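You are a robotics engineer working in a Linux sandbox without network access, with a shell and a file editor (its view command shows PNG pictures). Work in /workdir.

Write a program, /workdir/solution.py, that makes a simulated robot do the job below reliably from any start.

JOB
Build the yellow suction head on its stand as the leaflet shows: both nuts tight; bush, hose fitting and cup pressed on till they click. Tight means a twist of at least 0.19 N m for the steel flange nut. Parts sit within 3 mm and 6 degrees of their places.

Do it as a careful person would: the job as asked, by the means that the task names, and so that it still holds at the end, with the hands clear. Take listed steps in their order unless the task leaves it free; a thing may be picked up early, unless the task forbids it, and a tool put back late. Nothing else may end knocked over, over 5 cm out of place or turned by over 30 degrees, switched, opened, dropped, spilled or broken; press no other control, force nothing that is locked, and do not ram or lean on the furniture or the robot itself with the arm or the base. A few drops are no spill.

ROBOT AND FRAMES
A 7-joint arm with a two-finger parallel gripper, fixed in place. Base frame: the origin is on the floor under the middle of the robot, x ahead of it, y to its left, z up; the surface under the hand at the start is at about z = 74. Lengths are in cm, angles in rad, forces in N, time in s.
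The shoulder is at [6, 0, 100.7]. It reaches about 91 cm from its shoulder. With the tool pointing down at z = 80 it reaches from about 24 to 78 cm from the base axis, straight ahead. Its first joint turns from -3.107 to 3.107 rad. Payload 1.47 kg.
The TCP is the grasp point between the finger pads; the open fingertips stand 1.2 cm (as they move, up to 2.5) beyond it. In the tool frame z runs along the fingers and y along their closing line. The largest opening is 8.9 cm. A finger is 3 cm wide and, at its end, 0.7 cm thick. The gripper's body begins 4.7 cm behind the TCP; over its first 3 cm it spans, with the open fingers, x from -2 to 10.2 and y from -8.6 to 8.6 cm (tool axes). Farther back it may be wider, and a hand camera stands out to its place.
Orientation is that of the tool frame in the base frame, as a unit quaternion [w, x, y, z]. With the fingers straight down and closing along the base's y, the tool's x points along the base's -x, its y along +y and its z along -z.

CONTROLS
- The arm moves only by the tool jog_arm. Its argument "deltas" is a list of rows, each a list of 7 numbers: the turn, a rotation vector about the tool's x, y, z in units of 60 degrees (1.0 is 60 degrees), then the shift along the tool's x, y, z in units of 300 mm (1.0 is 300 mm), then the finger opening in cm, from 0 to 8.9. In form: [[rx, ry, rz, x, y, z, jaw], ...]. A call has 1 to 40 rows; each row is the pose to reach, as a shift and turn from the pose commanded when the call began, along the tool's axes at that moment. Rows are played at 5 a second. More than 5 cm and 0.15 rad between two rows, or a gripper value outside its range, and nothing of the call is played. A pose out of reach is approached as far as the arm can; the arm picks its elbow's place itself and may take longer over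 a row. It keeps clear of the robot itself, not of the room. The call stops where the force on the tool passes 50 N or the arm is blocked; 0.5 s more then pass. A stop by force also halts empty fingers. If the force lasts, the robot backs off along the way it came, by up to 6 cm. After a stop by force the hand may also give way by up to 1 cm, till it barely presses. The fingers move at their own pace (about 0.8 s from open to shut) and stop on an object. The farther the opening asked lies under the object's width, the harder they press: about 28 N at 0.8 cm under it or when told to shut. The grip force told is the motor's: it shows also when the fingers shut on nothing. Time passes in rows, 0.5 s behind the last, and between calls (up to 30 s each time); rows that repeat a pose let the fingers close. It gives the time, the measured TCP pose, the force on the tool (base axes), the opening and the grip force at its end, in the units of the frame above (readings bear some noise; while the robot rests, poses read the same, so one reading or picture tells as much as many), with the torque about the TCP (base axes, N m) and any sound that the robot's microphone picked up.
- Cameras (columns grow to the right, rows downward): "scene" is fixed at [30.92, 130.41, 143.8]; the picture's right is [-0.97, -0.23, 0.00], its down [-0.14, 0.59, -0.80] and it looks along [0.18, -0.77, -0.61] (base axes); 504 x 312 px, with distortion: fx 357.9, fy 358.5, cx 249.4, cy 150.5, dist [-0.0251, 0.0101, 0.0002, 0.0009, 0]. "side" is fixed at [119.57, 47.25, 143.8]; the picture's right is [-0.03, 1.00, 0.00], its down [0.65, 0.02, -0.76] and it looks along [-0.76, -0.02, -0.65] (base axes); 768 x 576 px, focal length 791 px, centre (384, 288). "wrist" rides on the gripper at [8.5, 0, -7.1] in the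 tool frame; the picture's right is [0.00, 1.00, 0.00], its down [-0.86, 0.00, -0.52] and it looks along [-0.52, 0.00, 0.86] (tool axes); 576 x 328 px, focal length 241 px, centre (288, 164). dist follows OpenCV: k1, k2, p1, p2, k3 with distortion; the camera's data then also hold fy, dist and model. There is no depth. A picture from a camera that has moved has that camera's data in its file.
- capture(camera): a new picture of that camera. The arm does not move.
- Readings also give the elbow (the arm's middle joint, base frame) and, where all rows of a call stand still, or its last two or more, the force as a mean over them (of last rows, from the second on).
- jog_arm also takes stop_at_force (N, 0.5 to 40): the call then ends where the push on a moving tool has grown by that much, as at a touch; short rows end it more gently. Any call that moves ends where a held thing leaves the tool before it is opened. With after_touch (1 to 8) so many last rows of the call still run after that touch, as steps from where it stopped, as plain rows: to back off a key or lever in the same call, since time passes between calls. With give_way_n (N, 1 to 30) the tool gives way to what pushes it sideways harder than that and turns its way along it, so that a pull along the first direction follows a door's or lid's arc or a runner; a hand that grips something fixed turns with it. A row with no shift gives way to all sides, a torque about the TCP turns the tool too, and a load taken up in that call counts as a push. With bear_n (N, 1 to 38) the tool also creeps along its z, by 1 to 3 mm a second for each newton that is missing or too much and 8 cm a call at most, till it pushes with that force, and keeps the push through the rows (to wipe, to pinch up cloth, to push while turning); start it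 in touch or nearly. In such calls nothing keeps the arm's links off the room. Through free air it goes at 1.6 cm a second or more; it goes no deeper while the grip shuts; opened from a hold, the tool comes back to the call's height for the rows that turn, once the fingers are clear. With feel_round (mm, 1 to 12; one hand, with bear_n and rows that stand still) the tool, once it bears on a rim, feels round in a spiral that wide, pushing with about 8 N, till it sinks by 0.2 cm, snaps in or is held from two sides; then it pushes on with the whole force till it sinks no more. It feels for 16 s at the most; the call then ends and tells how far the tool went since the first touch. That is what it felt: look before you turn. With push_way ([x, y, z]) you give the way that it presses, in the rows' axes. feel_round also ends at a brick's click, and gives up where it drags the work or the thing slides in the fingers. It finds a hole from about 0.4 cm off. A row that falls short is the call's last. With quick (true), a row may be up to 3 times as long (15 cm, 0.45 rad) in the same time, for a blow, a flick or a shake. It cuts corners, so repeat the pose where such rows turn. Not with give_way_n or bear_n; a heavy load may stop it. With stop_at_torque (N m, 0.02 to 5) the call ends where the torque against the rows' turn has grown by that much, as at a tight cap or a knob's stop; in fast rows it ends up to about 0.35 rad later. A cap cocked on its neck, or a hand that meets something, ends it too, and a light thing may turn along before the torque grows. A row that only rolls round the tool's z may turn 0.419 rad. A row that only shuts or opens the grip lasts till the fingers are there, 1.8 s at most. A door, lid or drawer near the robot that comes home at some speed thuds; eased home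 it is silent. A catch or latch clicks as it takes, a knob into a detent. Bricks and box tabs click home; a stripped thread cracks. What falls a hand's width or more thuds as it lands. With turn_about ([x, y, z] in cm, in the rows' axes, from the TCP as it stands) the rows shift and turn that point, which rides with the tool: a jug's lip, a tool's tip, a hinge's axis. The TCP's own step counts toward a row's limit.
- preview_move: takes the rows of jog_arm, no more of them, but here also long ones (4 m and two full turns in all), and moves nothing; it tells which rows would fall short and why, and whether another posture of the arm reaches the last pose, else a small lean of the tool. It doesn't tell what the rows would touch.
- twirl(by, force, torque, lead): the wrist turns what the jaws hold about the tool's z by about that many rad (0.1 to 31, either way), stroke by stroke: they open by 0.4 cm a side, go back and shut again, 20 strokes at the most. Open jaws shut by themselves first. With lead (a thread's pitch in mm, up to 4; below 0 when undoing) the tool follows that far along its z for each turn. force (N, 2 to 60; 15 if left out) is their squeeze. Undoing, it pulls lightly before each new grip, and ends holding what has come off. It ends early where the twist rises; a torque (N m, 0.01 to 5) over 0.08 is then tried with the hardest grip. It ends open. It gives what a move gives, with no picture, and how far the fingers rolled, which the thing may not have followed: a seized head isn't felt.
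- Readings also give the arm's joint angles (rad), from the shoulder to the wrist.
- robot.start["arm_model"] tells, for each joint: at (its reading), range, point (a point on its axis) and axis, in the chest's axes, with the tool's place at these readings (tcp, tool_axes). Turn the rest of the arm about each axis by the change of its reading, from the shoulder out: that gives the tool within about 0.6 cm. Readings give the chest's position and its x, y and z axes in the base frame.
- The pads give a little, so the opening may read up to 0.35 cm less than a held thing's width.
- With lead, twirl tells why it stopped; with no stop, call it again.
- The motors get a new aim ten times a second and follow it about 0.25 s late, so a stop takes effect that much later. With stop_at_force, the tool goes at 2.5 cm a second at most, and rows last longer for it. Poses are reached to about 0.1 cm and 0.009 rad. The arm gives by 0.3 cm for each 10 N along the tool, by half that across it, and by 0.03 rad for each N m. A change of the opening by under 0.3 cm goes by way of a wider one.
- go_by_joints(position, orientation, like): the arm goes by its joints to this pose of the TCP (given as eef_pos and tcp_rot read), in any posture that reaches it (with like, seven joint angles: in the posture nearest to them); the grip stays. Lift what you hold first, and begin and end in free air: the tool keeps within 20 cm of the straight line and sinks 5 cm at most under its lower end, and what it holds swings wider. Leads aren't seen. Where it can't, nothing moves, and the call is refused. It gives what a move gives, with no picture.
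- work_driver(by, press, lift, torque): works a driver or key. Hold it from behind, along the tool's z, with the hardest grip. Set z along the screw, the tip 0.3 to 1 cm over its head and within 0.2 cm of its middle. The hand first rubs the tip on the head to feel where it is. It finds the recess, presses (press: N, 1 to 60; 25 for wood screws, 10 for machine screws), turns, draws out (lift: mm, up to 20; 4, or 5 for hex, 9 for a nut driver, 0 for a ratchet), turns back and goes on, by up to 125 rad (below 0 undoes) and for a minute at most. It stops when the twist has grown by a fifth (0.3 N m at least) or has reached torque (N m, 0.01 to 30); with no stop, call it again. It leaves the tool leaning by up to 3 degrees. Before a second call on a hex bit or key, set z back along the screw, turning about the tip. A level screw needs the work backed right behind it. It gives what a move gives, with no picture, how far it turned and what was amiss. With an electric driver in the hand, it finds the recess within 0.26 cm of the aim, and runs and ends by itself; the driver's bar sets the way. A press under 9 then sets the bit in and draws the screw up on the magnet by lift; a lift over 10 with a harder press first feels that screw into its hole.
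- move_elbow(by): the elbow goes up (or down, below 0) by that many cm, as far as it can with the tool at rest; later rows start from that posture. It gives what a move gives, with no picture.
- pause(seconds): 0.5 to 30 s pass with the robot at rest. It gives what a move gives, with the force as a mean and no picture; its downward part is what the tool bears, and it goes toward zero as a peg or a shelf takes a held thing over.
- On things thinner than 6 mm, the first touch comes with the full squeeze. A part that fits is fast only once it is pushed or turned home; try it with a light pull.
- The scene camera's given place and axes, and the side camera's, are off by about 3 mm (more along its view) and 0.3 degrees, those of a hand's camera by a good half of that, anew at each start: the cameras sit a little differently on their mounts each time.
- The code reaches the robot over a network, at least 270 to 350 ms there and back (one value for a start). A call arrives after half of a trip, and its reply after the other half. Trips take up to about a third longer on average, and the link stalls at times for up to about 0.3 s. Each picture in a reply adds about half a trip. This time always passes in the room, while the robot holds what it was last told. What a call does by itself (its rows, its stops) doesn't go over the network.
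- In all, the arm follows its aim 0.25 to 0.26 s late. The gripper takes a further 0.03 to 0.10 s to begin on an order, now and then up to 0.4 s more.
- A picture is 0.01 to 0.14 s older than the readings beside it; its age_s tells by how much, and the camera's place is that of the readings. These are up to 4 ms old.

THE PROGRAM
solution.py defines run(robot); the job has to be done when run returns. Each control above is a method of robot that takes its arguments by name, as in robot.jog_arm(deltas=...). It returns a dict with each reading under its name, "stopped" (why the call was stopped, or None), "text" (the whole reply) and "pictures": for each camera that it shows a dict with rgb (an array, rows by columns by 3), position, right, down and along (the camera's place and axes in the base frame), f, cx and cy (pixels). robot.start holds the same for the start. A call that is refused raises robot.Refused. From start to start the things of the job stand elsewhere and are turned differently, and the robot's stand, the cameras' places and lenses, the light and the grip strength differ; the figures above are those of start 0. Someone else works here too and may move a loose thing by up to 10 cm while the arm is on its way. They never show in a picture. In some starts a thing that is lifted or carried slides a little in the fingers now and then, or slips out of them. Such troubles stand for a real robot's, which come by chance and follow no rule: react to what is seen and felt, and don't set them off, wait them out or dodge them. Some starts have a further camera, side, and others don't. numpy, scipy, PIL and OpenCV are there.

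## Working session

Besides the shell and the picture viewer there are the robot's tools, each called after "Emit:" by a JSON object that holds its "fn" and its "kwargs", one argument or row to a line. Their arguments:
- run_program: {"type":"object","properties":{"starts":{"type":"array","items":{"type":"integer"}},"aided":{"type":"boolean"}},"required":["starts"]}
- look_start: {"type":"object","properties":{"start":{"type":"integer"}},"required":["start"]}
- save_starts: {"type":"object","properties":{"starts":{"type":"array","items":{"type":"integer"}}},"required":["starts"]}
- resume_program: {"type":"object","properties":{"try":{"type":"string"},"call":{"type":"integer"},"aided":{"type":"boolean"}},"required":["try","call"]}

Start 0 reads:
t: 0.0
eef_pos: [39.27, 36.18, 104.83]
tcp_rot: [0.0, 0.0, 1.0, 0.0]
force: [-0.8, 0.0, 0.2]
torque: [0.0, -0.02, 0.01]
width: 8.88
grasp_force: 0.0
joint angles: [0.819, 0.04, 0.009, 1.759, 0.0, 1.342, -2.314]
elbow: [10.53, 4.76, 129.72]
chest position: [0.02, 0.01, 100.7]
chest axes: [[1.0, 0.0004, 0.0], [-0.0004, 1.0, 0.0], [0.0, 0.0, 1.0]]
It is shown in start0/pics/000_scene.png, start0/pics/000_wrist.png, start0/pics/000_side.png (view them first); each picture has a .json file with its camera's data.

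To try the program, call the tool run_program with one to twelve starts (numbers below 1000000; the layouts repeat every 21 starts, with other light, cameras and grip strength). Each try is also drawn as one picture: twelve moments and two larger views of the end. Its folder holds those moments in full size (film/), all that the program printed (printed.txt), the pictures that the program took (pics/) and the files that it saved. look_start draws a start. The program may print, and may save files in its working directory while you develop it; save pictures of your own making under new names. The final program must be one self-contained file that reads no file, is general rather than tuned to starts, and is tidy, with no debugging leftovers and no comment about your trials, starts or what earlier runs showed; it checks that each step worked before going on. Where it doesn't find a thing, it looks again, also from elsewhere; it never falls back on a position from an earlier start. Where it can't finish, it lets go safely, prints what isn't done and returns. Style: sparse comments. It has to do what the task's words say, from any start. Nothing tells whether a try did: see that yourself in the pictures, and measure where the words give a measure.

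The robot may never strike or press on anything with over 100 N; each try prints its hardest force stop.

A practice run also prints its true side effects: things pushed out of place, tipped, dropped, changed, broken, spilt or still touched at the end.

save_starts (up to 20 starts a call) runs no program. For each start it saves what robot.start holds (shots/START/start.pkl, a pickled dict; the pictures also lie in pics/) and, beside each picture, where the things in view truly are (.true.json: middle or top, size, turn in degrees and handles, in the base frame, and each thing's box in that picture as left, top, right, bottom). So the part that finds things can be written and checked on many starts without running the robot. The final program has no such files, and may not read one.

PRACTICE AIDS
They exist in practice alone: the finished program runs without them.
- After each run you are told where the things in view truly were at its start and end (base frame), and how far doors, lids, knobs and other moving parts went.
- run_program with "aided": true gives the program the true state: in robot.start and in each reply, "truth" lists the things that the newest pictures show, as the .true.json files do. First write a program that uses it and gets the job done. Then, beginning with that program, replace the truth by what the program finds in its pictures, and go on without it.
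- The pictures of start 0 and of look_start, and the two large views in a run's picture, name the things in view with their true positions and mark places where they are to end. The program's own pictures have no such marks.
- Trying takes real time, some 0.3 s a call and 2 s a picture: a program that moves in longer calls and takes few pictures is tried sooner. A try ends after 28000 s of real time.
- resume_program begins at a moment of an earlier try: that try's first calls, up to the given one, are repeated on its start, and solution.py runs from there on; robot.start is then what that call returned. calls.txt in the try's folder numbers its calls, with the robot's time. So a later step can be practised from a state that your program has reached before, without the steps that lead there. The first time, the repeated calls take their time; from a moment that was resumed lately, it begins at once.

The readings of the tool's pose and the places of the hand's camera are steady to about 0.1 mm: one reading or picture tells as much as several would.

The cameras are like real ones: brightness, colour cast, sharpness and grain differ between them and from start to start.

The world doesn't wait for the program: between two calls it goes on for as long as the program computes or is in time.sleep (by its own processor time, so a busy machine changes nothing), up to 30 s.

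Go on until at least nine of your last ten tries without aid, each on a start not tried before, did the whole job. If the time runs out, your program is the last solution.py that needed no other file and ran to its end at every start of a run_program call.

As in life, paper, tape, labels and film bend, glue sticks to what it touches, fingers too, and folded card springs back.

```bash
cd /workdir; ls -laR . | head -50; cat start0/pics/*.json; nproc; free -g; python3 -c "import cv2, scipy, numpy; print(cv2.__version__, scipy.__version__, numpy.__version__)"; pip list 2>/dev/null
```

```text
.:
total 16
drwxr-xr-x  4 agent agent 4096 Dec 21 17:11 .
drwxr-xr-x 22 root  root  4096 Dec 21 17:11 ..
drwxr-xr-x  2 agent agent 4096 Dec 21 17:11 pics
drwxr-xr-x  3 agent agent 4096 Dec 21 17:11 start0

./pics:
total 8
drwxr-xr-x 2 agent agent 4096 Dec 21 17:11 .
drwxr-xr-x 4 agent agent 4096 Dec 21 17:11 ..

./start0:
total 12
drwxr-xr-x 3 agent agent 4096 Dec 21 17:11 .
drwxr-xr-x 4 agent agent 4096 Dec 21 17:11 ..
drwxr-xr-x 2 agent agent 4096 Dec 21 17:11 pics

./start0/pics:
total 1224
drwxr-xr-x 2 agent agent   4096 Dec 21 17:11 .
drwxr-xr-x 3 agent agent   4096 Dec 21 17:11 ..
-rw-r--r-- 1 agent agent    273 Jan  1  1970 000_scene.json
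-rw-r--r-- 1 agent agent 259330 Jan  1  1970 000_scene.png
-rw-r--r-- 1 agent agent    195 Jan  1  1970 000_side.json
-rw-r--r-- 1 agent agent 674177 Jan  1  1970 000_side.png
-rw-r--r-- 1 agent agent    192 Jan  1  1970 000_wrist.json
-rw-r--r-- 1 agent agent 291256 Jan  1  1970 000_wrist.png
{"position": [30.92, 130.41, 143.8], "right": [-0.9741, -0.2263, 0.0], "down": [-0.1372, 0.5906, -0.7952], "along": [0.18, -0.7746, -0.6063], "f": 357.9, "cx": 249.4, "cy": 150.5, "fy": 358.5, "dist": [-0.0251, 0.0101, 0.0002, 0.0009, 0], "model": "radial", "age_s": 0.035}{"position": [119.57, 47.25, 143.8], "right": [-0.0266, 0.9996, 0.0], "down": [0.6467, 0.0172, -0.7625], "along": [-0.7622, -0.0203, -0.647], "f": 791.3, "cx": 384.0, "cy": 288.0, "age_s": 0.041}{"position": [30.68, 36.2, 111.79], "right": [0.0001, 1.0, 0.0006], "down": [0.8558, -0.0004, 0.5174], "along": [0.5174, 0.0004, -0.8558], "f": 241.1, "cx": 288.0, "cy": 164.0, "age_s": 0.026}2
               total        used        free      shared  buff/cache   available
Mem:               3           0           3           0           0           3
Swap:              0           0           0
4.12.0 1.16.1 2.3.5
```

View /workdir/start0/pics/000_scene.png

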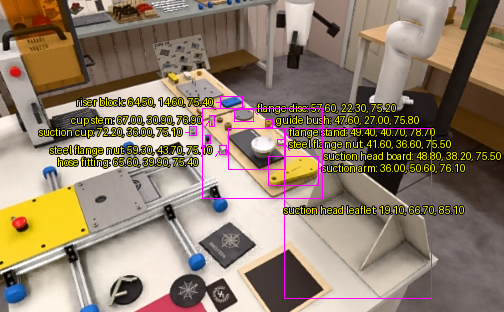

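View /workdir/start0/pics/000_wrist.png

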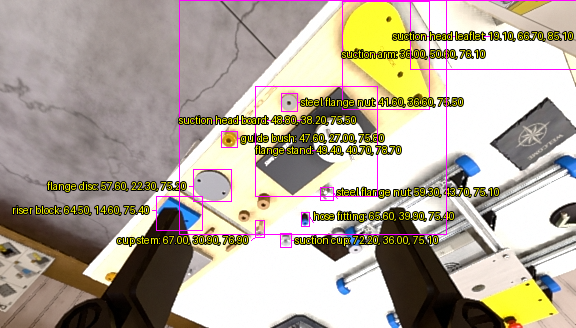

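View /workdir/start0/pics/000_side.png

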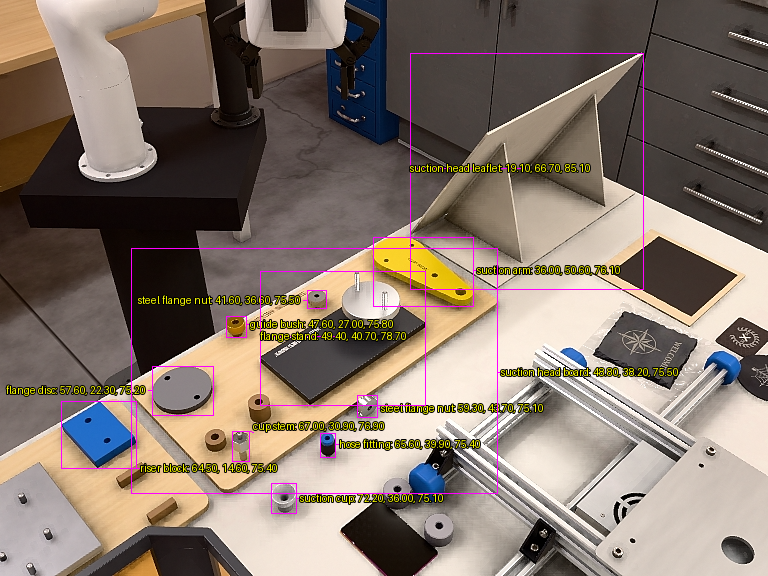

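Emit:
{"fn": "save_starts", "kwargs": {
  "starts": [0,1,2,3,4,5,6,7,8,9,10,11,12,13,14,15,16,17,18,19]
}}

```text
shots/0: start.pkl, pics/000_scene.true.json, pics/000_wrist.true.json, pics/000_side.true.json
shots/1: start.pkl, pics/000_scene.true.json, pics/000_wrist.true.json, pics/000_side.true.json
shots/2: start.pkl, pics/000_scene.true.json, pics/000_wrist.true.json, pics/000_side.true.json
shots/3: start.pkl, pics/000_scene.true.json, pics/000_wrist.true.json, pics/000_side.true.json
shots/4: start.pkl, pics/000_scene.true.json, pics/000_wrist.true.json, pics/000_side.true.json
shots/5: start.pkl, pics/000_scene.true.json, pics/000_wrist.true.json, pics/000_side.true.json
shots/6: start.pkl, pics/000_scene.true.json, pics/000_wrist.true.json, pics/000_side.true.json
shots/7: start.pkl, pics/000_scene.true.json, pics/000_wrist.true.json, pics/000_side.true.json
shots/8: start.pkl, pics/000_scene.true.json, pics/000_wrist.true.json, pics/000_side.true.json
shots/9: start.pkl, pics/000_scene.true.json, pics/000_wrist.true.json, pics/000_side.true.json
shots/10: start.pkl, pics/000_scene.true.json, pics/000_wrist.true.json, pics/000_side.true.json
shots/11: start.pkl, pics/000_scene.true.json, pics/000_wrist.true.json, pics/000_side.true.json
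shots/12: start.pkl, pics/000_scene.true.json, pics/000_wrist.true.json, pics/000_side.true.json
shots/13: start.pkl, pics/000_scene.true.json, pics/000_wrist.true.json, pics/000_side.true.json
shots/14: start.pkl, pics/000_scene.true.json, pics/000_wrist.true.json, pics/000_side.true.json
shots/15: start.pkl, pics/000_scene.true.json, pics/000_wrist.true.json, pics/000_side.true.json
shots/16: start.pkl, pics/000_scene.true.json, pics/000_wrist.true.json, pics/000_side.true.json
shots/17: start.pkl, pics/000_scene.true.json, pics/000_wrist.true.json, pics/000_side.true.json
shots/18: start.pkl, pics/000_scene.true.json, pics/000_wrist.true.json, pics/000_side.true.json
shots/19: start.pkl, pics/000_scene.true.json, pics/000_wrist.true.json, pics/000_side.true.json
```

Emit:
{"fn": "look_start", "kwargs": {
  "start": 1
}}

```text
t: 0.0
eef_pos: [41.94, 8.22, 105.66]
tcp_rot: [0.0, 0.0, 1.0, 0.0]
force: [-0.3, 0.4, -0.8]
torque: [-0.03, -0.01, 0.0]
width: 8.87
grasp_force: 0.2
joint angles: [1.494, -0.747, -0.897, 2.117, -0.56, 1.552, -2.379]
elbow: [8.61, -17.91, 124.42]
chest position: [0.01, 0.0, 100.71]
chest axes: [[1.0, 0.0004, 0.0], [-0.0004, 1.0, 0.0], [0.0, 0.0, 1.0]]
pictures: runs/002_start1/pics/000_scene.png, runs/002_start1/pics/000_wrist.png, runs/002_start1/pics/000_side.png
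```

```bash
cd /workdir; ls shots/0 shots/0/pics; cat shots/0/pics/000_side.true.json; echo; cat shots/0/pics/000_wrist.true.json; echo; python3 -c "
import pickle
d=pickle.load(open('shots/0/start.pkl','rb'))
for k,v in d.items():
    if k=='pictures':
        for c,p in v.items(): print(c,{a:(b if a!='rgb' else b.shape) for a,b in p.items()})
    else: print(k,v)
"; ls shots/*/pics | grep -c side.png
```

```text
shots/0:
pics
start.pkl

shots/0/pics:
000_scene.json
000_scene.png
000_scene.true.json
000_side.json
000_side.png
000_side.true.json
000_wrist.json
000_wrist.png
000_wrist.true.json
{"time_s": 0.0, "things": [{"name": "flange disc", "centre": [57.6, 22.3, 75.2], "size": [6.8, 6.8, 0.8], "yaw": -35.0, "tilt": 0, "foot_top_z": [74.8, 75.6], "box": [152, 366, 213, 415]}, {"name": "suction arm", "centre": [36.0, 50.6, 76.1], "size": [16.8, 7.4, 1.0], "yaw": 45.0, "tilt": 0, "foot_top_z": [75.6, 76.6], "box": [373, 237, 473, 306]}, {"name": "cup stem", "centre": [67.0, 30.9, 76.9], "size": [1.6, 1.8, 4.3], "yaw": 95.0, "tilt": 0, "foot_top_z": [74.8, 79.1], "box": [232, 431, 249, 461]}, {"name": "steel flange nut", "centre": [41.6, 36.6, 75.5], "size": [2.4, 2.3, 1.4], "yaw": 57.0, "tilt": 0, "foot_top_z": [74.8, 76.2], "box": [307, 290, 326, 308]}, {"name": "steel flange nut", "centre": [59.3, 43.7, 75.1], "size": [2.4, 2.3, 1.4], "yaw": 134.0, "tilt": 90, "foot_top_z": [73.5, 76.8], "box": [357, 395, 377, 417]}, {"name": "guide bush", "centre": [47.6, 27.0, 75.8], "size": [2.3, 2.2, 2.0], "yaw": 26.0, "tilt": 0, "foot_top_z": [74.8, 76.8], "box": [226, 316, 246, 337]}, {"name": "hose fitting", "centre": [65.6, 39.9, 75.4], "size": [1.6, 1.6, 2.9], "yaw": -94.0, "tilt": 0, "foot_top_z": [74.0, 76.9], "box": [320, 433, 335, 457]}, {"name": "suction cup", "centre":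 [72.2, 36.0, 75.1], "size": [2.5, 2.5, 2.2], "yaw": -57.0, "tilt": 0, "foot_top_z": [74.0, 76.2], "box": [271, 483, 296, 513]}, {"name": "flange stand", "centre": [49.4, 40.7, 78.7], "size": [19.0, 9.6, 7.8], "yaw": -45.0, "tilt": 0, "foot_top_z": [74.8, 82.6], "box": [260, 271, 425, 405]}, {"name": "suction head board", "centre": [48.8, 38.2, 75.5], "size": [44.0, 20.0, 3.0], "yaw": -45.0, "tilt": 0, "foot_top_z": [74.0, 77.0], "box": [131, 248, 497, 493]}, {"name": "suction head leaflet", "centre": [19.1, 66.7, 85.1], "size": [34.0, 16.8, 22.2], "yaw": -45.0, "tilt": 0, "foot_top_z": [74.0, 96.2], "box": [410, 53, 643, 289]}, {"name": "riser block", "centre": [64.5, 14.6, 75.4], "size": [4.8, 7.2, 1.2], "yaw": -43.0, "tilt": 0, "foot_top_z": [74.8, 76.0], "box": [61, 401, 136, 468]}]}
{"time_s": 0.0, "things": [{"name": "flange disc", "centre": [57.6, 22.3, 75.2], "size": [6.8, 6.8, 0.8], "yaw": -35.0, "tilt": 0, "foot_top_z": [74.8, 75.6], "box": [193, 169, 231, 201]}, {"name": "suction arm", "centre": [36.0, 50.6, 76.1], "size": [16.8, 7.4, 1.0], "yaw": 45.0, "tilt": 0, "foot_top_z": [75.6, 76.6], "box": [342, 1, 429, 109]}, {"name": "cup stem", "centre": [67.0, 30.9, 76.9], "size": [1.6, 1.8, 4.3], "yaw": 95.0, "tilt": 0, "foot_top_z": [74.8, 79.1], "box": [255, 220, 264, 237]}, {"name": "steel flange nut", "centre": [41.6, 36.6, 75.5], "size": [2.4, 2.3, 1.4], "yaw": 57.0, "tilt": 0, "foot_top_z": [74.8, 76.2], "box": [281, 93, 297, 111]}, {"name": "steel flange nut", "centre": [59.3, 43.7, 75.1], "size": [2.4, 2.3, 1.4], "yaw": 134.0, "tilt": 90, "foot_top_z": [73.5, 76.8], "box": [320, 187, 333, 200]}, {"name": "guide bush", "centre": [47.6, 27.0, 75.8], "size": [2.3, 2.2, 2.0], "yaw": 26.0, "tilt": 0, "foot_top_z": [74.8, 76.8], "box": [221, 131, 237, 147]}, {"name":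 "hose fitting", "centre": [65.6, 39.9, 75.4], "size": [1.6, 1.6, 2.9], "yaw": -94.0, "tilt": 0, "foot_top_z": [74.0, 76.9], "box": [301, 212, 309, 226]}, {"name": "suction cup", "centre": [72.2, 36.0, 75.1], "size": [2.5, 2.5, 2.2], "yaw": -57.0, "tilt": 0, "foot_top_z": [74.0, 76.2], "box": [280, 233, 291, 247]}, {"name": "flange stand", "centre": [49.4, 40.7, 78.7], "size": [19.0, 9.6, 7.8], "yaw": -45.0, "tilt": 0, "foot_top_z": [74.8, 82.6], "box": [255, 86, 377, 196]}, {"name": "suction head board", "centre": [48.8, 38.2, 75.5], "size": [44.0, 20.0, 3.0], "yaw": -45.0, "tilt": 0, "foot_top_z": [74.0, 77.0], "box": [179, 0, 446, 234]}, {"name": "suction head leaflet", "centre": [19.1, 66.7, 85.1], "size": [34.0, 16.8, 22.2], "yaw": -45.0, "tilt": 0, "foot_top_z": [74.0, 96.2], "box": [410, 0, 576, 69]}, {"name": "riser block", "centre": [64.5, 14.6, 75.4], "size": [4.8, 7.2, 1.2], "yaw": -43.0, "tilt": 0, "foot_top_z": [74.8, 76.0], "box": [156, 196, 202, 230]}]}
stopped None
text t: 0.0
eef_pos: [39.27, 36.18, 104.83]
tcp_rot: [0.0, 0.0, 1.0, 0.0]
force: [-0.8, 0.0, 0.2]
torque: [0.0, -0.02, 0.01]
width: 8.88
grasp_force: 0.0
joint angles: [0.819, 0.04, 0.009, 1.759, 0.0, 1.342, -2.314]
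elbow: [10.53, 4.76, 129.72]
chest position: [0.02, 0.01, 100.7]
chest axes: [[1.0, 0.0004, 0.0], [-0.0004, 1.0, 0.0], [0.0, 0.0, 1.0]]
t 0.0
eef_pos [39.27, 36.18, 104.83]
tcp_rot [0.0, 0.0, 1.0, 0.0]
force [-0.8, 0.0, 0.2]
torque [0.0, -0.02, 0.01]
width 8.88
grasp_force 0.0
joint angles [0.819, 0.04, 0.009, 1.759, 0.0, 1.342, -2.314]
elbow [10.53, 4.76, 129.72]
chest position [0.02, 0.01, 100.7]
chest axes [[1.0, 0.0004, 0.0], [-0.0004, 1.0, 0.0], [0.0, 0.0, 1.0]]
scene {'position': array([ 30.92, 130.41, 143.8 ]), 'right': array([-0.9741, -0.2263,  0.    ]), 'down': array([-0.1372,  0.5906, -0.7952]), 'along': array([ 0.18  , -0.7746, -0.6063]), 'f': 357.9, 'cx': 249.4, 'cy': 150.5, 'fy': 358.5, 'dist': array([-0.0251,  0.0101,  0.0002,  0.0009,  0.    ]), 'model': 'radial', 'age_s': 0.035, 'rgb': (312, 504, 3)}
wrist {'position': array([ 30.68,  36.2 , 111.79]), 'right': array([1.e-04, 1.e+00, 6.e-04]), 'down': array([ 8.558e-01, -4.000e-04,  5.174e-01]), 'along': array([ 5.174e-01,  4.000e-04, -8.558e-01]), 'f': 241.1, 'cx': 288.0, 'cy': 164.0, 'age_s': 0.026, 'rgb': (328, 576, 3)}
side {'position': array([119.57,  47.25, 143.8 ]), 'right': array([-0.0266,  0.9996,  0.    ]), 'down': array([ 0.6467,  0.0172, -0.7625]), 'along': array([-0.7622, -0.0203, -0.647 ]), 'f': 791.3, 'cx': 384.0, 'cy': 288.0, 'age_s': 0.041, 'rgb': (576, 768, 3)}
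arm_model {'at': [0.81891, 0.04067, 0.00803, 1.75947, -0.00035, 1.34129, -2.315], 'range': [[-3.05433, 3.05433], [-2.02458, 2.05949], [-3.05433, 3.05433], [-0.05236, 3.15905], [-3.05433, 3.05433], [-1.65806, 3.10669], [-3.05433, 3.05433]], 'point': [[6.0, 0.0, 0.0], [6.0, 0.0, 0.0], [6.81, 0.87, 29.28], [10.37, 4.73, 29.06], [34.15, 30.57, 28.82], [34.15, 30.57, 28.82], [39.29, 36.16, 19.12]], 'axis': [[0.0, 0.0, 1.0], [-0.7304, 0.683, 0.0], [0.0278, 0.0297, 0.9992], [-0.7358, 0.6772, 0.0003], [0.6594, 0.7166, -0.2273], [-0.7359, 0.6771, -0.0001], [0.0001, 0.0, -1.0]], 'slides': [False, False, False, False, False, False, False], 'tcp': [39.29, 36.16, 4.14], 'tool_axes': [[-1.0, -0.0004, -0.0001], [-0.0004, 1.0, 0.0], [0.0001, 0.0, -1.0]]}
20
```

Emit:
{"fn": "save_starts", "kwargs": {
  "starts": [20,21,22,23,24,25,26,27,28,29,30,31,32,33,34,35,36,37,38,39]
}}

```text
shots/20: start.pkl, pics/000_scene.true.json, pics/000_wrist.true.json, pics/000_side.true.json
shots/21: start.pkl, pics/000_scene.true.json, pics/000_wrist.true.json, pics/000_side.true.json
shots/22: start.pkl, pics/000_scene.true.json, pics/000_wrist.true.json, pics/000_side.true.json
shots/23: start.pkl, pics/000_scene.true.json, pics/000_wrist.true.json, pics/000_side.true.json
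shots/24: start.pkl, pics/000_scene.true.json, pics/000_wrist.true.json, pics/000_side.true.json
shots/25: start.pkl, pics/000_scene.true.json, pics/000_wrist.true.json, pics/000_side.true.json
shots/26: start.pkl, pics/000_scene.true.json, pics/000_wrist.true.json, pics/000_side.true.json
shots/27: start.pkl, pics/000_scene.true.json, pics/000_wrist.true.json, pics/000_side.true.json
shots/28: start.pkl, pics/000_scene.true.json, pics/000_wrist.true.json, pics/000_side.true.json
shots/29: start.pkl, pics/000_scene.true.json, pics/000_wrist.true.json, pics/000_side.true.json
shots/30: start.pkl, pics/000_scene.true.json, pics/000_wrist.true.json, pics/000_side.true.json
shots/31: start.pkl, pics/000_scene.true.json, pics/000_wrist.true.json, pics/000_side.true.json
shots/32: start.pkl, pics/000_scene.true.json, pics/000_wrist.true.json, pics/000_side.true.json
shots/33: start.pkl, pics/000_scene.true.json, pics/000_wrist.true.json, pics/000_side.true.json
shots/34: start.pkl, pics/000_scene.true.json, pics/000_wrist.true.json, pics/000_side.true.json
shots/35: start.pkl, pics/000_scene.true.json, pics/000_wrist.true.json, pics/000_side.true.json
shots/36: start.pkl, pics/000_scene.true.json, pics/000_wrist.true.json, pics/000_side.true.json
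shots/37: start.pkl, pics/000_scene.true.json, pics/000_wrist.true.json, pics/000_side.true.json
shots/38: start.pkl, pics/000_scene.true.json, pics/000_wrist.true.json, pics/000_side.true.json
shots/39: start.pkl, pics/000_scene.true.json, pics/000_wrist.true.json, pics/000_side.true.json
```

View /workdir/runs/002_start1/pics/000_side.png

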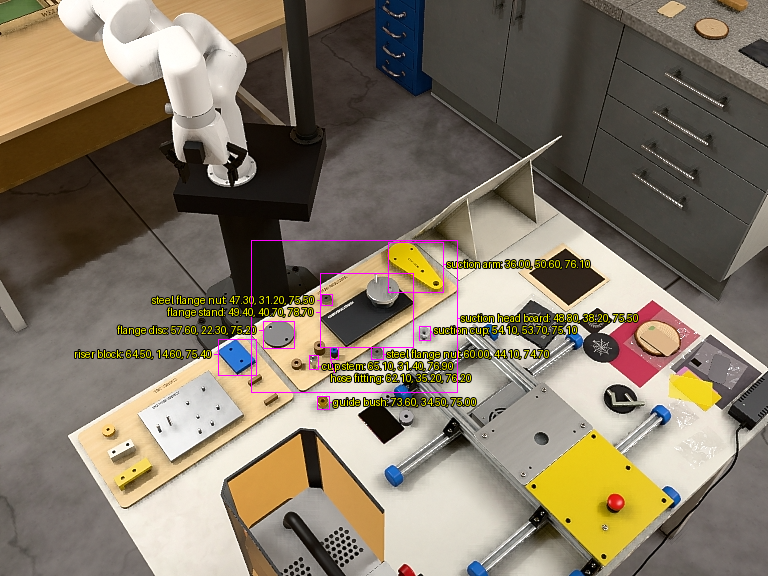

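```bash
cd /workdir; cat > tab.py <<'E'
import json,glob,pickle,sys
for s in range(40):
    T={}
    for f in glob.glob(f'shots/{s}/pics/*.true.json'):
        for t in json.load(open(f))['things']:
            T[(t['name'],tuple(t['centre']))]=t
    d=pickle.load(open(f'shots/{s}/start.pkl','rb'))
    print('==',s,list(d['pictures']),d['eef_pos'],d['chest position'],d['chest axes'][0], d['pictures']['wrist']['f'], d['pictures']['wrist']['rgb'].shape, list(d['pictures']['wrist'].keys())[7:])
    if s<23:
      for k in sorted(T):
        t=T[k]; print('   ',t['name'],t['centre'],t['yaw'],t['tilt'],t['foot_top_z'])
E
python3 tab.py
```

```text
== 0 ['scene', 'wrist', 'side'] [39.27, 36.18, 104.83] [0.02, 0.01, 100.7] [1.0, 0.0004, 0.0] 241.1 (328, 576, 3) ['age_s', 'rgb']
    cup stem [67.0, 30.9, 76.9] 95.0 0 [74.8, 79.1]
    flange disc [57.6, 22.3, 75.2] -35.0 0 [74.8, 75.6]
    flange stand [49.4, 40.7, 78.7] -45.0 0 [74.8, 82.6]
    guide bush [47.6, 27.0, 75.8] 26.0 0 [74.8, 76.8]
    hose fitting [65.6, 39.9, 75.4] -94.0 0 [74.0, 76.9]
    riser block [64.5, 14.6, 75.4] -43.0 0 [74.8, 76.0]
    steel flange nut [41.6, 36.6, 75.5] 57.0 0 [74.8, 76.2]
    steel flange nut [59.3, 43.7, 75.1] 134.0 90 [73.5, 76.8]
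    suction arm [36.0, 50.6, 76.1] 45.0 0 [75.6, 76.6]
    suction cup [72.2, 36.0, 75.1] -57.0 0 [74.0, 76.2]
    suction head board [48.8, 38.2, 75.5] -45.0 0 [74.0, 77.0]
    suction head leaflet [19.1, 66.7, 85.1] -45.0 0 [74.0, 96.2]
== 1 ['scene', 'wrist', 'side'] [41.94, 8.22, 105.66] [0.01, 0.0, 100.71] [1.0, 0.0004, 0.0] 241.1 (328, 576, 3) ['age_s', 'rgb']
    cup stem [65.1, 31.4, 76.9] -96.0 0 [74.8, 79.1]
    flange disc [57.6, 22.3, 75.2] -35.0 0 [74.8, 75.6]
    flange stand [49.4, 40.7, 78.7] -45.0 0 [74.8, 82.6]
    guide bush [73.6, 34.5, 75.0] -81.0 0 [74.0, 76.0]
    hose fitting [62.1, 35.2, 76.2] -9.0 0 [74.8, 77.7]
    riser block [64.5, 14.6, 75.4] -43.0 0 [74.8, 76.0]
    steel flange nut [47.3, 31.2, 75.5] -4.0 0 [74.8, 76.2]
    steel flange nut [60.0, 44.1, 74.7] 116.0 0 [74.0, 75.4]
    suction arm [36.0, 50.6, 76.1] 45.0 0 [75.6, 76.6]
    suction cup [54.1, 53.7, 75.1] -2.0 0 [74.0, 76.2]
    suction head board [48.8, 38.2, 75.5] -45.0 0 [74.0, 77.0]
== 2 ['scene', 'wrist', 'side'] [40.69, 17.82, 104.67] [0.01, 0.01, 100.7] [1.0, 0.0004, 0.0] 241.1 (328, 576, 3) ['age_s', 'rgb']
    card jig board [72.1, 14.9, 75.1] -45.0 0 [74.0, 76.2]
    cup stem [62.3, 40.9, 76.1] 20.0 0 [74.0, 78.3]
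    flange disc [50.5, 29.4, 75.2] -35.0 0 [74.8, 75.6]
    flange stand [42.3, 47.7, 78.7] -45.0 0 [74.8, 82.6]
    guide bush [42.4, 31.7, 75.8] -128.0 0 [74.8, 76.8]
    hose fitting [52.0, 40.0, 76.2] -104.0 0 [74.8, 77.7]
    jig plate [72.3, 15.7, 77.1] -45.0 0 [74.8, 79.4]
    riser block [57.4, 21.7, 75.4] -43.0 0 [74.8, 76.0]
    steel flange nut [45.0, 55.7, 75.5] -43.0 0 [74.8, 76.2]
    steel flange nut [52.6, 54.1, 74.7] 7.0 0 [74.0, 75.4]
    suction arm [28.9, 57.6, 76.1] 45.0 0 [75.6, 76.6]
    suction cup [34.9, 40.6, 75.9] -79.0 0 [74.8, 77.0]
    suction head board [41.7, 45.3, 75.5] -45.0 0 [74.0, 77.0]
== 3 ['scene', 'wrist', 'side'] [17.05, 45.2, 102.62] [-0.01, 0.01, 100.68] [1.0, 0.0004, 0.0] 241.1 (328, 576, 3) ['age_s', 'rgb']
    cup stem [65.0, 49.9, 76.1] -99.0 0 [74.0, 78.3]
    flange disc [50.5, 36.4, 75.2] -35.0 0 [74.8, 75.6]
    flange stand [42.3, 54.8, 78.7] -45.0 0 [74.8, 82.6]
    guide bush [40.9, 40.3, 75.8] -45.0 0 [74.8, 76.8]
    hose fitting [57.2, 50.7, 76.2] 47.0 0 [74.8, 77.7]
    steel flange nut [30.5, 53.9, 75.5] -45.0 0 [74.8, 76.2]
    steel flange nut [59.1, 46.8, 75.5] -44.0 0 [74.8, 76.2]
    suction arm [28.9, 64.7, 76.1] 45.0 0 [75.6, 76.6]
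    suction cup [39.0, 45.4, 75.9] -45.0 0 [74.8, 77.0]
    suction head board [41.7, 52.3, 75.5] -45.0 0 [74.0, 77.0]
    suction head leaflet [12.6, 81.7, 85.1] -45.0 0 [74.0, 96.2]
== 4 ['scene', 'wrist', 'side'] [43.36, 4.0, 99.65] [0.03, -0.01, 100.7] [1.0, 0.0004, 0.0] 241.1 (328, 576, 3) ['age_s', 'rgb']
    brass clamp nut [70.6, 0.6, 75.5] -45.0 0 [74.8, 76.2]
    card jig board [65.0, 14.9, 75.1] -45.0 0 [74.0, 76.2]
    cup stem [53.2, 45.6, 74.8] -5.0 90 [73.6, 75.9]
    end stop [74.6, 4.6, 75.8] -50.0 0 [74.8, 76.8]
    flange disc [43.5, 29.4, 75.2] -35.0 0 [74.8, 75.6]
    guide bush [36.2, 34.1, 75.8] -45.0 0 [74.8, 76.8]
    hose fitting [42.3, 53.9, 75.4] -177.0 0 [74.0, 76.9]
    jig plate [65.3, 15.7, 77.1] -45.0 0 [74.8, 79.4]
    riser block [50.3, 21.7, 75.4] -43.0 0 [74.8, 76.0]
    steel flange nut [27.7, 42.6, 75.5] -45.0 0 [74.8, 76.2]
    steel flange nut [40.2, 59.9, 74.7] -27.0 0 [74.0, 75.4]
    suction arm [21.8, 57.6, 76.1] 45.0 0 [75.6, 76.6]
    suction cup [31.9, 38.3, 75.9] -45.0 0 [74.8, 77.0]
    toe clamp [79.2, 8.5, 75.9] -45.0 0 [74.9, 77.0]
== 5 ['scene', 'wrist', 'side'] [23.46, 40.52, 104.37] [-0.02, -0.01, 100.73] [1.0, 0.0004, 0.0] 241.1 (328, 576, 3) ['age_s', 'rgb']
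    cup stem [53.3, 27.2, 76.9] -127.0 0 [74.8, 79.1]
    flange disc [54.1, 18.8, 75.2] -35.0 0 [74.8, 75.6]
    flange stand [45.9, 37.1, 78.7] -45.0 0 [74.8, 82.6]
    guide bush [42.2, 27.8, 75.8] -175.0 0 [74.8, 76.8]
    hose fitting [51.3, 44.0, 75.4] -115.0 0 [74.0, 76.9]
    steel flange nut [30.3, 35.6, 75.5] -28.0 0 [74.8, 76.2]
    steel flange nut [45.9, 23.6, 75.5] -60.0 0 [74.8, 76.2]
    suction arm [32.4, 47.0, 76.1] 45.0 0 [75.6, 76.6]
    suction cup [64.8, 28.5, 75.9] -14.0 0 [74.8, 77.0]
    suction head board [45.2, 34.7, 75.5] -45.0 0 [74.0, 77.0]
    suction head leaflet [15.6, 63.1, 85.1] -45.0 0 [74.0, 96.2]
== 6 ['scene', 'wrist', 'side'] [23.12, 46.22, 102.34] [0.0, 0.01, 100.7] [1.0, 0.0004, 0.0] 241.1 (328, 576, 3) ['age_s', 'rgb']
    cup stem [56.8, 37.1, 76.9] 121.0 0 [74.8, 79.1]
    flange disc [47.0, 25.8, 75.2] -35.0 0 [74.8, 75.6]
    flange stand [38.8, 44.2, 78.7] -45.0 0 [74.8, 82.6]
    guide bush [37.3, 33.7, 75.8] 120.0 0 [74.8, 76.8]
    hose fitting [40.9, 52.4, 76.2] -54.0 0 [74.8, 77.7]
    steel flange nut [46.2, 50.5, 75.1] 138.0 90 [73.6, 76.6]
    steel flange nut [53.8, 46.6, 74.7] -177.0 0 [74.0, 75.4]
    suction arm [25.4, 54.1, 76.1] 45.0 0 [75.6, 76.6]
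    suction cup [51.7, 31.6, 75.9] -28.0 0 [74.8, 77.0]
    suction head board [38.2, 41.7, 75.5] -45.0 0 [74.0, 77.0]
    suction head leaflet [8.5, 70.5, 85.1] -47.0 0 [74.0, 96.2]
== 7 ['scene', 'wrist', 'side'] [44.64, 4.11, 101.67] [-0.01, 0.0, 100.69] [1.0, 0.0004, 0.0] 241.1 (328, 576, 3) ['age_s', 'rgb']
    brass clamp nut [70.6, 0.6, 75.5] -45.0 0 [74.8, 76.2]
    card jig board [65.0, 14.9, 75.1] -45.0 0 [74.0, 76.2]
    cup stem [49.1, 42.0, 76.9] 102.0 0 [74.8, 79.1]
    end stop [74.6, 4.6, 75.8] -50.0 0 [74.8, 76.8]
    flange disc [43.5, 29.4, 75.2] -35.0 0 [74.8, 75.6]
    guide bush [48.2, 35.2, 75.8] -97.0 0 [74.8, 76.8]
    hose fitting [53.5, 44.9, 75.4] 124.0 0 [74.0, 76.9]
    jig plate [65.3, 15.7, 77.1] -45.0 0 [74.8, 79.4]
    riser block [50.3, 21.7, 75.4] -43.0 0 [74.8, 76.0]
    steel flange nut [23.5, 46.8, 75.5] -45.0 0 [74.8, 76.2]
    steel flange nut [27.7, 42.6, 75.5] -45.0 0 [74.8, 76.2]
    suction arm [21.8, 57.6, 76.1] 45.0 0 [75.6, 76.6]
    suction cup [31.9, 38.3, 75.9] -45.0 0 [74.8, 77.0]
    toe clamp [79.2, 8.5, 75.9] -45.0 0 [74.9, 77.0]
== 8 ['scene', 'wrist', 'side'] [15.45, 40.86, 107.79] [-0.01, -0.0, 100.7] [1.0, 0.0004, 0.0] 241.1 (328, 576, 3) ['age_s', 'rgb']
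    cup stem [34.3, 59.1, 76.9] 134.0 0 [74.8, 79.1]
    flange disc [43.3, 32.0, 75.2] 131.0 0 [74.8, 75.6]
    flange stand [35.3, 47.7, 78.7] -45.0 0 [74.8, 82.6]
    guide bush [27.4, 44.8, 75.8] 56.0 0 [74.8, 76.8]
    hose fitting [53.7, 34.9, 76.2] 122.0 0 [74.8, 77.7]
    steel flange nut [38.8, 56.4, 75.0] -71.0 49 [73.3, 76.7]
    steel flange nut [53.8, 45.1, 74.7] 86.0 0 [74.0, 75.4]
    suction arm [21.8, 57.6, 76.1] 45.0 0 [75.6, 76.6]
    suction cup [49.2, 50.6, 75.1] 18.0 0 [74.0, 76.2]
    suction head board [34.6, 45.3, 75.5] -45.0 0 [74.0, 77.0]
    suction head leaflet [4.1, 73.8, 85.1] -44.0 0 [74.0, 96.2]
== 9 ['scene', 'wrist', 'side'] [44.22, 22.3, 103.02] [0.01, -0.01, 100.7] [1.0, 0.0004, 0.0] 241.1 (328, 576, 3) ['age_s', 'rgb']
    cup stem [60.0, 41.3, 76.1] -47.0 0 [74.0, 78.3]
    flange disc [48.1, 20.7, 75.2] 133.0 0 [74.8, 75.6]
    flange stand [45.9, 37.1, 78.7] -45.0 0 [74.8, 82.6]
    grey spacer [67.4, 43.9, 74.8] -45.0 0 [74.0, 75.6]
    guide bush [64.9, 33.0, 75.0] -147.0 0 [74.0, 76.0]
    hose fitting [47.4, 47.7, 75.4] -79.0 0 [74.0, 76.9]
    riser block [60.9, 11.1, 75.4] -43.0 0 [74.8, 76.0]
    steel flange nut [34.9, 30.0, 75.1] 142.0 57 [73.6, 76.6]
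    steel flange nut [57.7, 31.4, 75.5] 115.0 0 [74.8, 76.2]
    suction arm [32.4, 47.0, 76.1] 45.0 0 [75.6, 76.6]
    suction cup [54.7, 27.2, 75.9] 45.0 0 [74.8, 77.0]
    suction head board [45.2, 34.7, 75.5] -45.0 0 [74.0, 77.0]
== 10 ['scene', 'wrist', 'side'] [7.34, 40.74, 102.7] [0.01, 0.02, 100.72] [1.0, 0.0004, 0.0] 241.1 (328, 576, 3) ['age_s', 'rgb']
    cup stem [47.2, 53.8, 76.9] -20.0 0 [74.8, 79.1]
    flange disc [54.6, 27.0, 75.2] -118.0 0 [74.8, 75.6]
    guide bush [59.0, 33.0, 75.8] 66.0 0 [74.8, 76.8]
    hose fitting [57.5, 44.5, 75.4] 76.0 0 [74.0, 76.9]
    steel flange nut [34.1, 43.3, 75.5] -45.0 0 [74.8, 76.2]
    steel flange nut [38.3, 39.0, 75.5] -45.0 0 [74.8, 76.2]
    suction arm [32.4, 54.1, 76.1] 45.0 0 [75.6, 76.6]
    suction cup [42.6, 34.8, 75.9] -45.0 0 [74.8, 77.0]
    suction head leaflet [19.1, 73.4, 85.1] -47.0 0 [74.0, 96.2]
== 11 ['scene', 'wrist', 'side'] [41.73, 20.06, 104.24] [-0.01, 0.01, 100.7] [1.0, 0.0004, 0.0] 241.1 (328, 576, 3) ['age_s', 'rgb']
    card jig board [68.6, 18.4, 75.1] -45.0 0 [74.0, 76.2]
    cup stem [59.0, 40.9, 76.9] -155.0 0 [74.8, 79.1]
    flange disc [40.2, 35.6, 75.2] 130.0 0 [74.8, 75.6]
    flange stand [38.8, 51.3, 78.7] -45.0 0 [74.8, 82.6]
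    guide bush [45.3, 61.2, 75.0] 128.0 0 [74.0, 76.0]
    hose fitting [54.0, 49.7, 75.4] -175.0 0 [74.0, 76.9]
    jig plate [68.8, 19.3, 77.1] -45.0 0 [74.8, 79.4]
    riser block [53.9, 25.2, 75.4] -43.0 0 [74.8, 76.0]
    steel flange nut [25.6, 50.3, 75.5] 110.0 0 [74.8, 76.2]
    steel flange nut [31.2, 46.1, 75.5] -45.0 0 [74.8, 76.2]
    suction arm [25.4, 61.2, 76.1] 45.0 0 [75.6, 76.6]
    suction cup [32.6, 40.5, 75.9] 0.0 0 [74.8, 77.0]
    suction head board [38.2, 48.8, 75.5] -45.0 0 [74.0, 77.0]
== 12 ['scene', 'wrist', 'side'] [43.82, 8.15, 104.27] [0.01, -0.0, 100.69] [1.0, 0.0004, 0.0] 241.1 (328, 576, 3) ['age_s', 'rgb']
    brass clamp nut [70.6, 0.6, 75.5] -45.0 0 [74.8, 76.2]
    card jig board [65.0, 14.9, 75.1] -45.0 0 [74.0, 76.2]
    cup stem [30.0, 42.2, 76.9] 94.0 0 [74.8, 79.1]
    end stop [74.6, 4.6, 75.8] -50.0 0 [74.8, 76.8]
    flange disc [40.9, 27.7, 75.2] 92.0 0 [74.8, 75.6]
    guide bush [47.8, 36.8, 75.8] 111.0 0 [74.8, 76.8]
    hose fitting [39.3, 58.5, 74.8] -25.0 91 [73.7, 75.9]
    jig plate [65.3, 15.7, 77.1] -45.0 0 [74.8, 79.4]
    riser block [50.3, 21.7, 75.4] -43.0 0 [74.8, 76.0]
    steel flange nut [21.3, 44.8, 75.5] -114.0 0 [74.8, 76.2]
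    steel flange nut [44.5, 54.1, 74.7] 134.0 0 [74.0, 75.4]
    suction arm [21.8, 57.6, 76.1] 45.0 0 [75.6, 76.6]
    suction cup [54.6, 39.2, 75.9] -80.0 0 [74.8, 77.0]
== 13 ['scene', 'wrist', 'side'] [39.05, 3.23, 107.89] [0.0, 0.02, 100.68] [1.0, 0.0004, 0.0] 241.1 (328, 576, 3) ['age_s', 'rgb']
    cup stem [49.6, 45.7, 76.9] 132.0 0 [74.8, 79.1]
    flange disc [47.0, 32.9, 75.2] -35.0 0 [74.8, 75.6]
    guide bush [46.1, 57.2, 75.1] 133.0 90 [74.0, 76.2]
    hose fitting [39.0, 36.5, 76.2] 172.0 0 [74.8, 77.7]
    riser block [53.9, 25.2, 75.4] -43.0 0 [74.8, 76.0]
    steel flange nut [24.0, 49.0, 75.5] 58.0 0 [74.8, 76.2]
    steel flange nut [33.4, 46.2, 75.5] -127.0 0 [74.8, 76.2]
    suction arm [25.4, 61.2, 76.1] 45.0 0 [75.6, 76.6]
    suction cup [56.9, 42.7, 75.9] 164.0 0 [74.8, 77.0]
== 14 ['scene', 'wrist', 'side'] [42.57, 15.08, 103.75] [0.0, -0.01, 100.69] [1.0, 0.0004, 0.0] 241.1 (328, 576, 3) ['age_s', 'rgb']
    cup stem [36.5, 35.4, 76.1] -121.0 0 [74.0, 78.3]
    flange disc [57.6, 22.3, 75.2] -35.0 0 [74.8, 75.6]
    flange stand [49.4, 40.7, 78.7] -45.0 0 [74.8, 82.6]
    guide bush [64.0, 38.9, 75.0] -180.0 0 [74.0, 76.0]
    hose fitting [56.5, 47.0, 75.4] 1.0 0 [74.0, 76.9]
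    riser block [64.5, 14.6, 75.4] -43.0 0 [74.8, 76.0]
    steel flange nut [37.6, 39.8, 75.5] -45.0 0 [74.8, 76.2]
    steel flange nut [59.8, 42.3, 75.0] -68.0 53 [73.3, 76.8]
    suction arm [36.0, 50.6, 76.1] 45.0 0 [75.6, 76.6]
    suction cup [49.7, 29.1, 75.9] 160.0 0 [74.8, 77.0]
    suction head board [48.8, 38.2, 75.5] -45.0 0 [74.0, 77.0]
== 15 ['scene', 'wrist', 'side'] [39.97, 14.52, 104.36] [-0.0, -0.02, 100.7] [1.0, 0.0004, 0.0] 241.1 (328, 576, 3) ['age_s', 'rgb']
    cup stem [61.7, 10.2, 76.9] 163.0 0 [74.8, 79.1]
    flange disc [54.1, -2.5, 75.2] -35.0 0 [74.8, 75.6]
    flange stand [45.9, 15.9, 78.7] -45.0 0 [74.8, 82.6]
    grey spacer [67.4, 22.7, 74.8] -45.0 0 [74.0, 75.6]
    guide bush [46.8, 2.3, 75.8] -45.0 0 [74.8, 76.8]
    hose fitting [55.4, 19.8, 75.4] -137.0 0 [74.0, 76.9]
    riser block [61.0, -10.2, 75.4] -43.0 0 [74.8, 76.0]
    steel flange nut [31.2, 15.4, 75.5] -131.0 0 [74.8, 76.2]
    steel flange nut [60.0, 17.7, 74.7] 46.0 0 [74.0, 75.4]
    suction arm [32.4, 25.8, 76.1] 45.0 0 [75.6, 76.6]
    suction cup [42.6, 6.5, 75.9] -45.0 0 [74.8, 77.0]
    suction head board [45.2, 13.5, 75.5] -45.0 0 [74.0, 77.0]
    suction head leaflet [15.5, 41.6, 85.1] -46.0 0 [74.0, 96.2]
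== 16 ['scene', 'wrist', 'side'] [31.64, 41.69, 109.73] [0.01, -0.01, 100.7] [1.0, 0.0004, 0.0] 241.1 (328, 576, 3) ['age_s', 'rgb']
    cup stem [63.6, 44.4, 76.1] -123.0 0 [74.0, 78.3]
    flange disc [50.5, 29.4, 75.2] -35.0 0 [74.8, 75.6]
    flange stand [42.3, 47.7, 78.7] -45.0 0 [74.8, 82.6]
    guide bush [51.4, 52.3, 75.0] 78.0 0 [74.0, 76.0]
    hose fitting [62.7, 37.7, 76.2] -115.0 0 [74.8, 77.7]
    steel flange nut [27.6, 45.5, 75.5] -132.0 0 [74.8, 76.2]
    steel flange nut [57.2, 44.8, 75.1] 153.0 58 [73.3, 76.8]
    suction arm [28.9, 57.6, 76.1] 45.0 0 [75.6, 76.6]
    suction cup [38.7, 36.9, 75.9] -69.0 0 [74.8, 77.0]
    suction head board [41.7, 45.3, 75.5] -45.0 0 [74.0, 77.0]
== 17 ['scene', 'wrist', 'side'] [42.74, 24.67, 102.51] [-0.0, -0.01, 100.72] [1.0, 0.0004, 0.0] 241.1 (328, 576, 3) ['age_s', 'rgb']
    cup stem [65.0, 34.7, 76.9] -76.0 0 [74.8, 79.1]
    flange disc [52.9, 24.3, 75.2] -43.0 0 [74.8, 75.6]
    flange stand [45.9, 44.2, 78.7] -45.0 0 [74.8, 82.6]
    guide bush [54.5, 51.2, 75.0] -130.0 0 [74.0, 76.0]
    hose fitting [65.5, 39.7, 75.4] 18.0 0 [74.0, 76.9]
    jig plate [75.9, 12.2, 77.1] -45.0 0 [74.8, 79.4]
    riser block [60.9, 18.1, 75.4] -43.0 0 [74.8, 76.0]
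    steel flange nut [33.3, 43.6, 75.5] -101.0 0 [74.8, 76.2]
    steel flange nut [40.1, 36.5, 75.5] -108.0 0 [74.8, 76.2]
    suction arm [32.4, 54.1, 76.1] 45.0 0 [75.6, 76.6]
    suction cup [60.8, 47.8, 75.1] 104.0 0 [74.0, 76.2]
    suction head board [45.2, 41.7, 75.5] -45.0 0 [74.0, 77.0]
== 18 ['scene', 'wrist', 'side'] [11.5, 41.93, 108.85] [0.01, -0.0, 100.68] [1.0, 0.0004, 0.0] 241.1 (328, 576, 3) ['age_s', 'rgb']
    cup stem [57.1, 43.1, 76.1] -162.0 0 [74.0, 78.3]
    flange disc [48.8, 21.1, 75.2] -98.0 0 [74.8, 75.6]
    flange stand [42.3, 40.7, 78.7] -45.0 0 [74.8, 82.6]
    guide bush [64.2, 34.5, 75.0] -171.0 180 [74.0, 76.0]
    hose fitting [56.7, 24.2, 76.2] 160.0 0 [74.8, 77.7]
    steel flange nut [32.0, 40.2, 75.5] 56.0 0 [74.8, 76.2]
    steel flange nut [44.6, 51.0, 75.1] -49.0 90 [73.6, 76.6]
    suction arm [28.9, 50.6, 76.1] 45.0 0 [75.6, 76.6]
    suction cup [55.9, 30.5, 75.9] 78.0 0 [74.8, 77.0]
    suction head leaflet [14.6, 70.5, 85.1] -45.0 0 [74.0, 96.2]
== 19 ['scene', 'wrist', 'side'] [39.21, 12.28, 106.27] [0.03, -0.01, 100.69] [1.0, 0.0004, 0.0] 241.1 (328, 576, 3) ['age_s', 'rgb']
    cup stem [59.8, 34.1, 76.9] 132.0 0 [74.8, 79.1]
    flange disc [50.5, 22.3, 75.2] -35.0 0 [74.8, 75.6]
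    flange stand [42.3, 40.7, 78.7] -45.0 0 [74.8, 82.6]
    guide bush [43.3, 27.0, 75.8] -45.0 0 [74.8, 76.8]
    hose fitting [49.7, 43.9, 76.2] -37.0 0 [74.8, 77.7]
    riser block [57.4, 14.6, 75.4] -43.0 0 [74.8, 76.0]
    steel flange nut [27.1, 37.7, 75.1] 174.0 55 [73.4, 76.8]
    steel flange nut [34.8, 35.5, 75.5] -45.0 0 [74.8, 76.2]
    suction arm [28.9, 50.6, 76.1] 45.0 0 [75.6, 76.6]
    suction cup [57.7, 42.1, 75.1] 5.0 0 [74.0, 76.2]
    suction head board [41.7, 38.2, 75.5] -45.0 0 [74.0, 77.0]
== 20 ['scene', 'wrist', 'side'] [14.91, 39.18, 105.23] [0.01, 0.0, 100.7] [1.0, 0.0004, 0.0] 241.1 (328, 576, 3) ['age_s', 'rgb']
    cup stem [37.7, 69.5, 76.1] -130.0 0 [74.0, 78.3]
    flange disc [43.5, 36.4, 75.2] -35.0 0 [74.8, 75.6]
    flange stand [35.3, 54.8, 78.7] -45.0 0 [74.8, 82.6]
    guide bush [49.5, 57.8, 75.0] -9.0 180 [74.0, 76.0]
    hose fitting [50.5, 38.6, 76.2] 135.0 0 [74.8, 77.7]
    steel flange nut [34.3, 41.6, 75.5] 59.0 0 [74.8, 76.2]
    steel flange nut [55.7, 44.7, 75.5] -28.0 0 [74.8, 76.2]
    suction arm [21.8, 64.7, 76.1] 45.0 0 [75.6, 76.6]
    suction cup [39.1, 64.1, 75.1] 115.0 0 [74.0, 76.2]
    suction head board [34.6, 52.3, 75.5] -45.0 0 [74.0, 77.0]
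== 21 ['scene', 'wrist', 'side'] [37.81, 31.81, 109.52] [-0.0, -0.0, 100.71] [1.0, 0.0004, 0.0] 241.1 (328, 576, 3) ['age_s', 'rgb']
    cup stem [67.0, 30.9, 76.9] 95.0 0 [74.8, 79.1]
    flange disc [57.6, 22.3, 75.2] -35.0 0 [74.8, 75.6]
    flange stand [49.4, 40.7, 78.7] -45.0 0 [74.8, 82.6]
    guide bush [47.6, 27.0, 75.8] 26.0 0 [74.8, 76.8]
    hose fitting [65.6, 39.9, 75.4] -94.0 0 [74.0, 76.9]
    steel flange nut [41.6, 36.6, 75.5] 57.0 0 [74.8, 76.2]
    steel flange nut [59.3, 43.7, 75.1] 134.0 90 [73.5, 76.8]
    suction arm [36.0, 50.6, 76.1] 45.0 0 [75.6, 76.6]
    suction cup [72.2, 36.0, 75.1] -57.0 0 [74.0, 76.2]
    suction head board [48.8, 38.2, 75.5] -45.0 0 [74.0, 77.0]
== 22 ['scene', 'wrist', 'side'] [38.39, -7.78, 108.38] [0.01, 0.01, 100.7] [1.0, 0.0004, 0.0] 241.1 (328, 576, 3) ['age_s', 'rgb']
    cup stem [65.1, 31.4, 76.9] -96.0 0 [74.8, 79.1]
    flange disc [57.6, 22.3, 75.2] -35.0 0 [74.8, 75.6]
    guide bush [73.6, 34.5, 75.0] -81.0 0 [74.0, 76.0]
    hose fitting [62.1, 35.2, 76.2] -9.0 0 [74.8, 77.7]
    steel flange nut [47.3, 31.2, 75.5] -4.0 0 [74.8, 76.2]
    steel flange nut [60.0, 44.1, 74.7] 116.0 0 [74.0, 75.4]
    suction arm [36.0, 50.6, 76.1] 45.0 0 [75.6, 76.6]
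    suction cup [54.1, 53.7, 75.1] -2.0 0 [74.0, 76.2]
== 23 ['scene', 'wrist', 'side'] [16.64, 44.03, 104.55] [-0.02, -0.0, 100.7] [1.0, 0.0004, 0.0] 241.1 (328, 576, 3) ['age_s', 'rgb']
== 24 ['scene', 'wrist', 'side'] [31.25, 32.6, 99.81] [-0.01, -0.0, 100.7] [1.0, 0.0004, 0.0] 241.1 (328, 576, 3) ['age_s', 'rgb']
== 25 ['scene', 'wrist', 'side'] [19.85, 30.18, 107.03] [0.0, 0.02, 100.69] [1.0, 0.0004, 0.0] 241.1 (328, 576, 3) ['age_s', 'rgb']
== 26 ['scene', 'wrist', 'side'] [22.3, 30.34, 102.36] [-0.01, 0.0, 100.69] [1.0, 0.0004, 0.0] 241.1 (328, 576, 3) ['age_s', 'rgb']
== 27 ['scene', 'wrist', 'side'] [22.39, 40.87, 102.1] [0.0, -0.0, 100.7] [1.0, 0.0004, 0.0] 241.1 (328, 576, 3) ['age_s', 'rgb']
== 28 ['scene', 'wrist', 'side'] [4.17, 38.61, 105.13] [0.0, 0.02, 100.69] [1.0, 0.0004, 0.0] 241.1 (328, 576, 3) ['age_s', 'rgb']
== 29 ['scene', 'wrist', 'side'] [16.18, 44.32, 104.82] [0.01, 0.0, 100.7] [1.0, 0.0004, 0.0] 241.1 (328, 576, 3) ['age_s', 'rgb']
== 30 ['scene', 'wrist', 'side'] [43.58, 29.34, 108.36] [0.0, -0.0, 100.7] [1.0, 0.0004, 0.0] 241.1 (328, 576, 3) ['age_s', 'rgb']
== 31 ['scene', 'wrist', 'side'] [34.92, 40.39, 110.41] [0.02, 0.01, 100.72] [1.0, 0.0, 0.0] 241.1 (328, 576, 3) ['age_s', 'rgb']
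== 32 ['scene', 'wrist', 'side'] [38.43, 18.56, 109.21] [-0.0, 0.0, 100.7] [1.0, 0.0004, 0.0] 241.1 (328, 576, 3) ['age_s', 'rgb']
== 33 ['scene', 'wrist', 'side'] [42.45, 32.4, 104.14] [0.0, -0.01, 100.69] [1.0, 0.0, 0.0] 241.1 (328, 576, 3) ['age_s', 'rgb']
== 34 ['scene', 'wrist', 'side'] [43.56, 30.9, 102.36] [-0.0, -0.02, 100.68] [1.0, 0.0, 0.0] 241.1 (328, 576, 3) ['age_s', 'rgb']
== 35 ['scene', 'wrist', 'side'] [8.69, 41.71, 106.5] [0.0, -0.0, 100.71] [1.0, 0.0004, 0.0] 241.1 (328, 576, 3) ['age_s', 'rgb']
== 36 ['scene', 'wrist', 'side'] [42.72, 26.91, 100.09] [0.01, -0.02, 100.69] [1.0, 0.0004, 0.0] 241.1 (328, 576, 3) ['age_s', 'rgb']
== 37 ['scene', 'wrist', 'side'] [37.56, 11.1, 107.93] [-0.03, -0.01, 100.69] [1.0, 0.0004, 0.0] 241.1 (328, 576, 3) ['age_s', 'rgb']
== 38 ['scene', 'wrist', 'side'] [46.12, 26.93, 102.53] [-0.01, 0.0, 100.7] [1.0, 0.0, 0.0] 241.1 (328, 576, 3) ['age_s', 'rgb']
== 39 ['scene', 'wrist', 'side'] [41.74, 20.0, 101.51] [0.0, 0.0, 100.69] [1.0, 0.0004, 0.0] 241.1 (328, 576, 3) ['age_s', 'rgb']
```

```bash
cd /workdir; cat > mont.py <<'E'
import sys,cv2,numpy as np
# mont.py out cols scale files...
out=sys.argv[1]; cols=int(sys.argv[2]); sc=float(sys.argv[3]); fs=sys.argv[4:]
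ims=[]
for f in fs:
    im=cv2.imread(f); im=cv2.resize(im,None,fx=sc,fy=sc,interpolation=cv2.INTER_CUBIC if sc>1 else cv2.INTER_AREA)
    cv2.putText(im,f[-40:],(3,12),0,0.4,(0,0,255),1); ims.append(im)
h=max(i.shape[0] for i in ims); w=max(i.shape[1] for i in ims)
rows=(len(ims)+cols-1)//cols
M=np.zeros((rows*h,cols*w,3),np.uint8)
for k,i in enumerate(ims): M[k//cols*h:k//cols*h+i.shape[0],k%cols*w:k%cols*w+i.shape[1]]=i
cv2.imwrite(out,M)
E
mkdir -p v; python3 mont.py v/a.png 3 1 shots/{3,5,8,10,15,18,20,28,35}/pics/000_wrist.png
```

```text
(no output)
```

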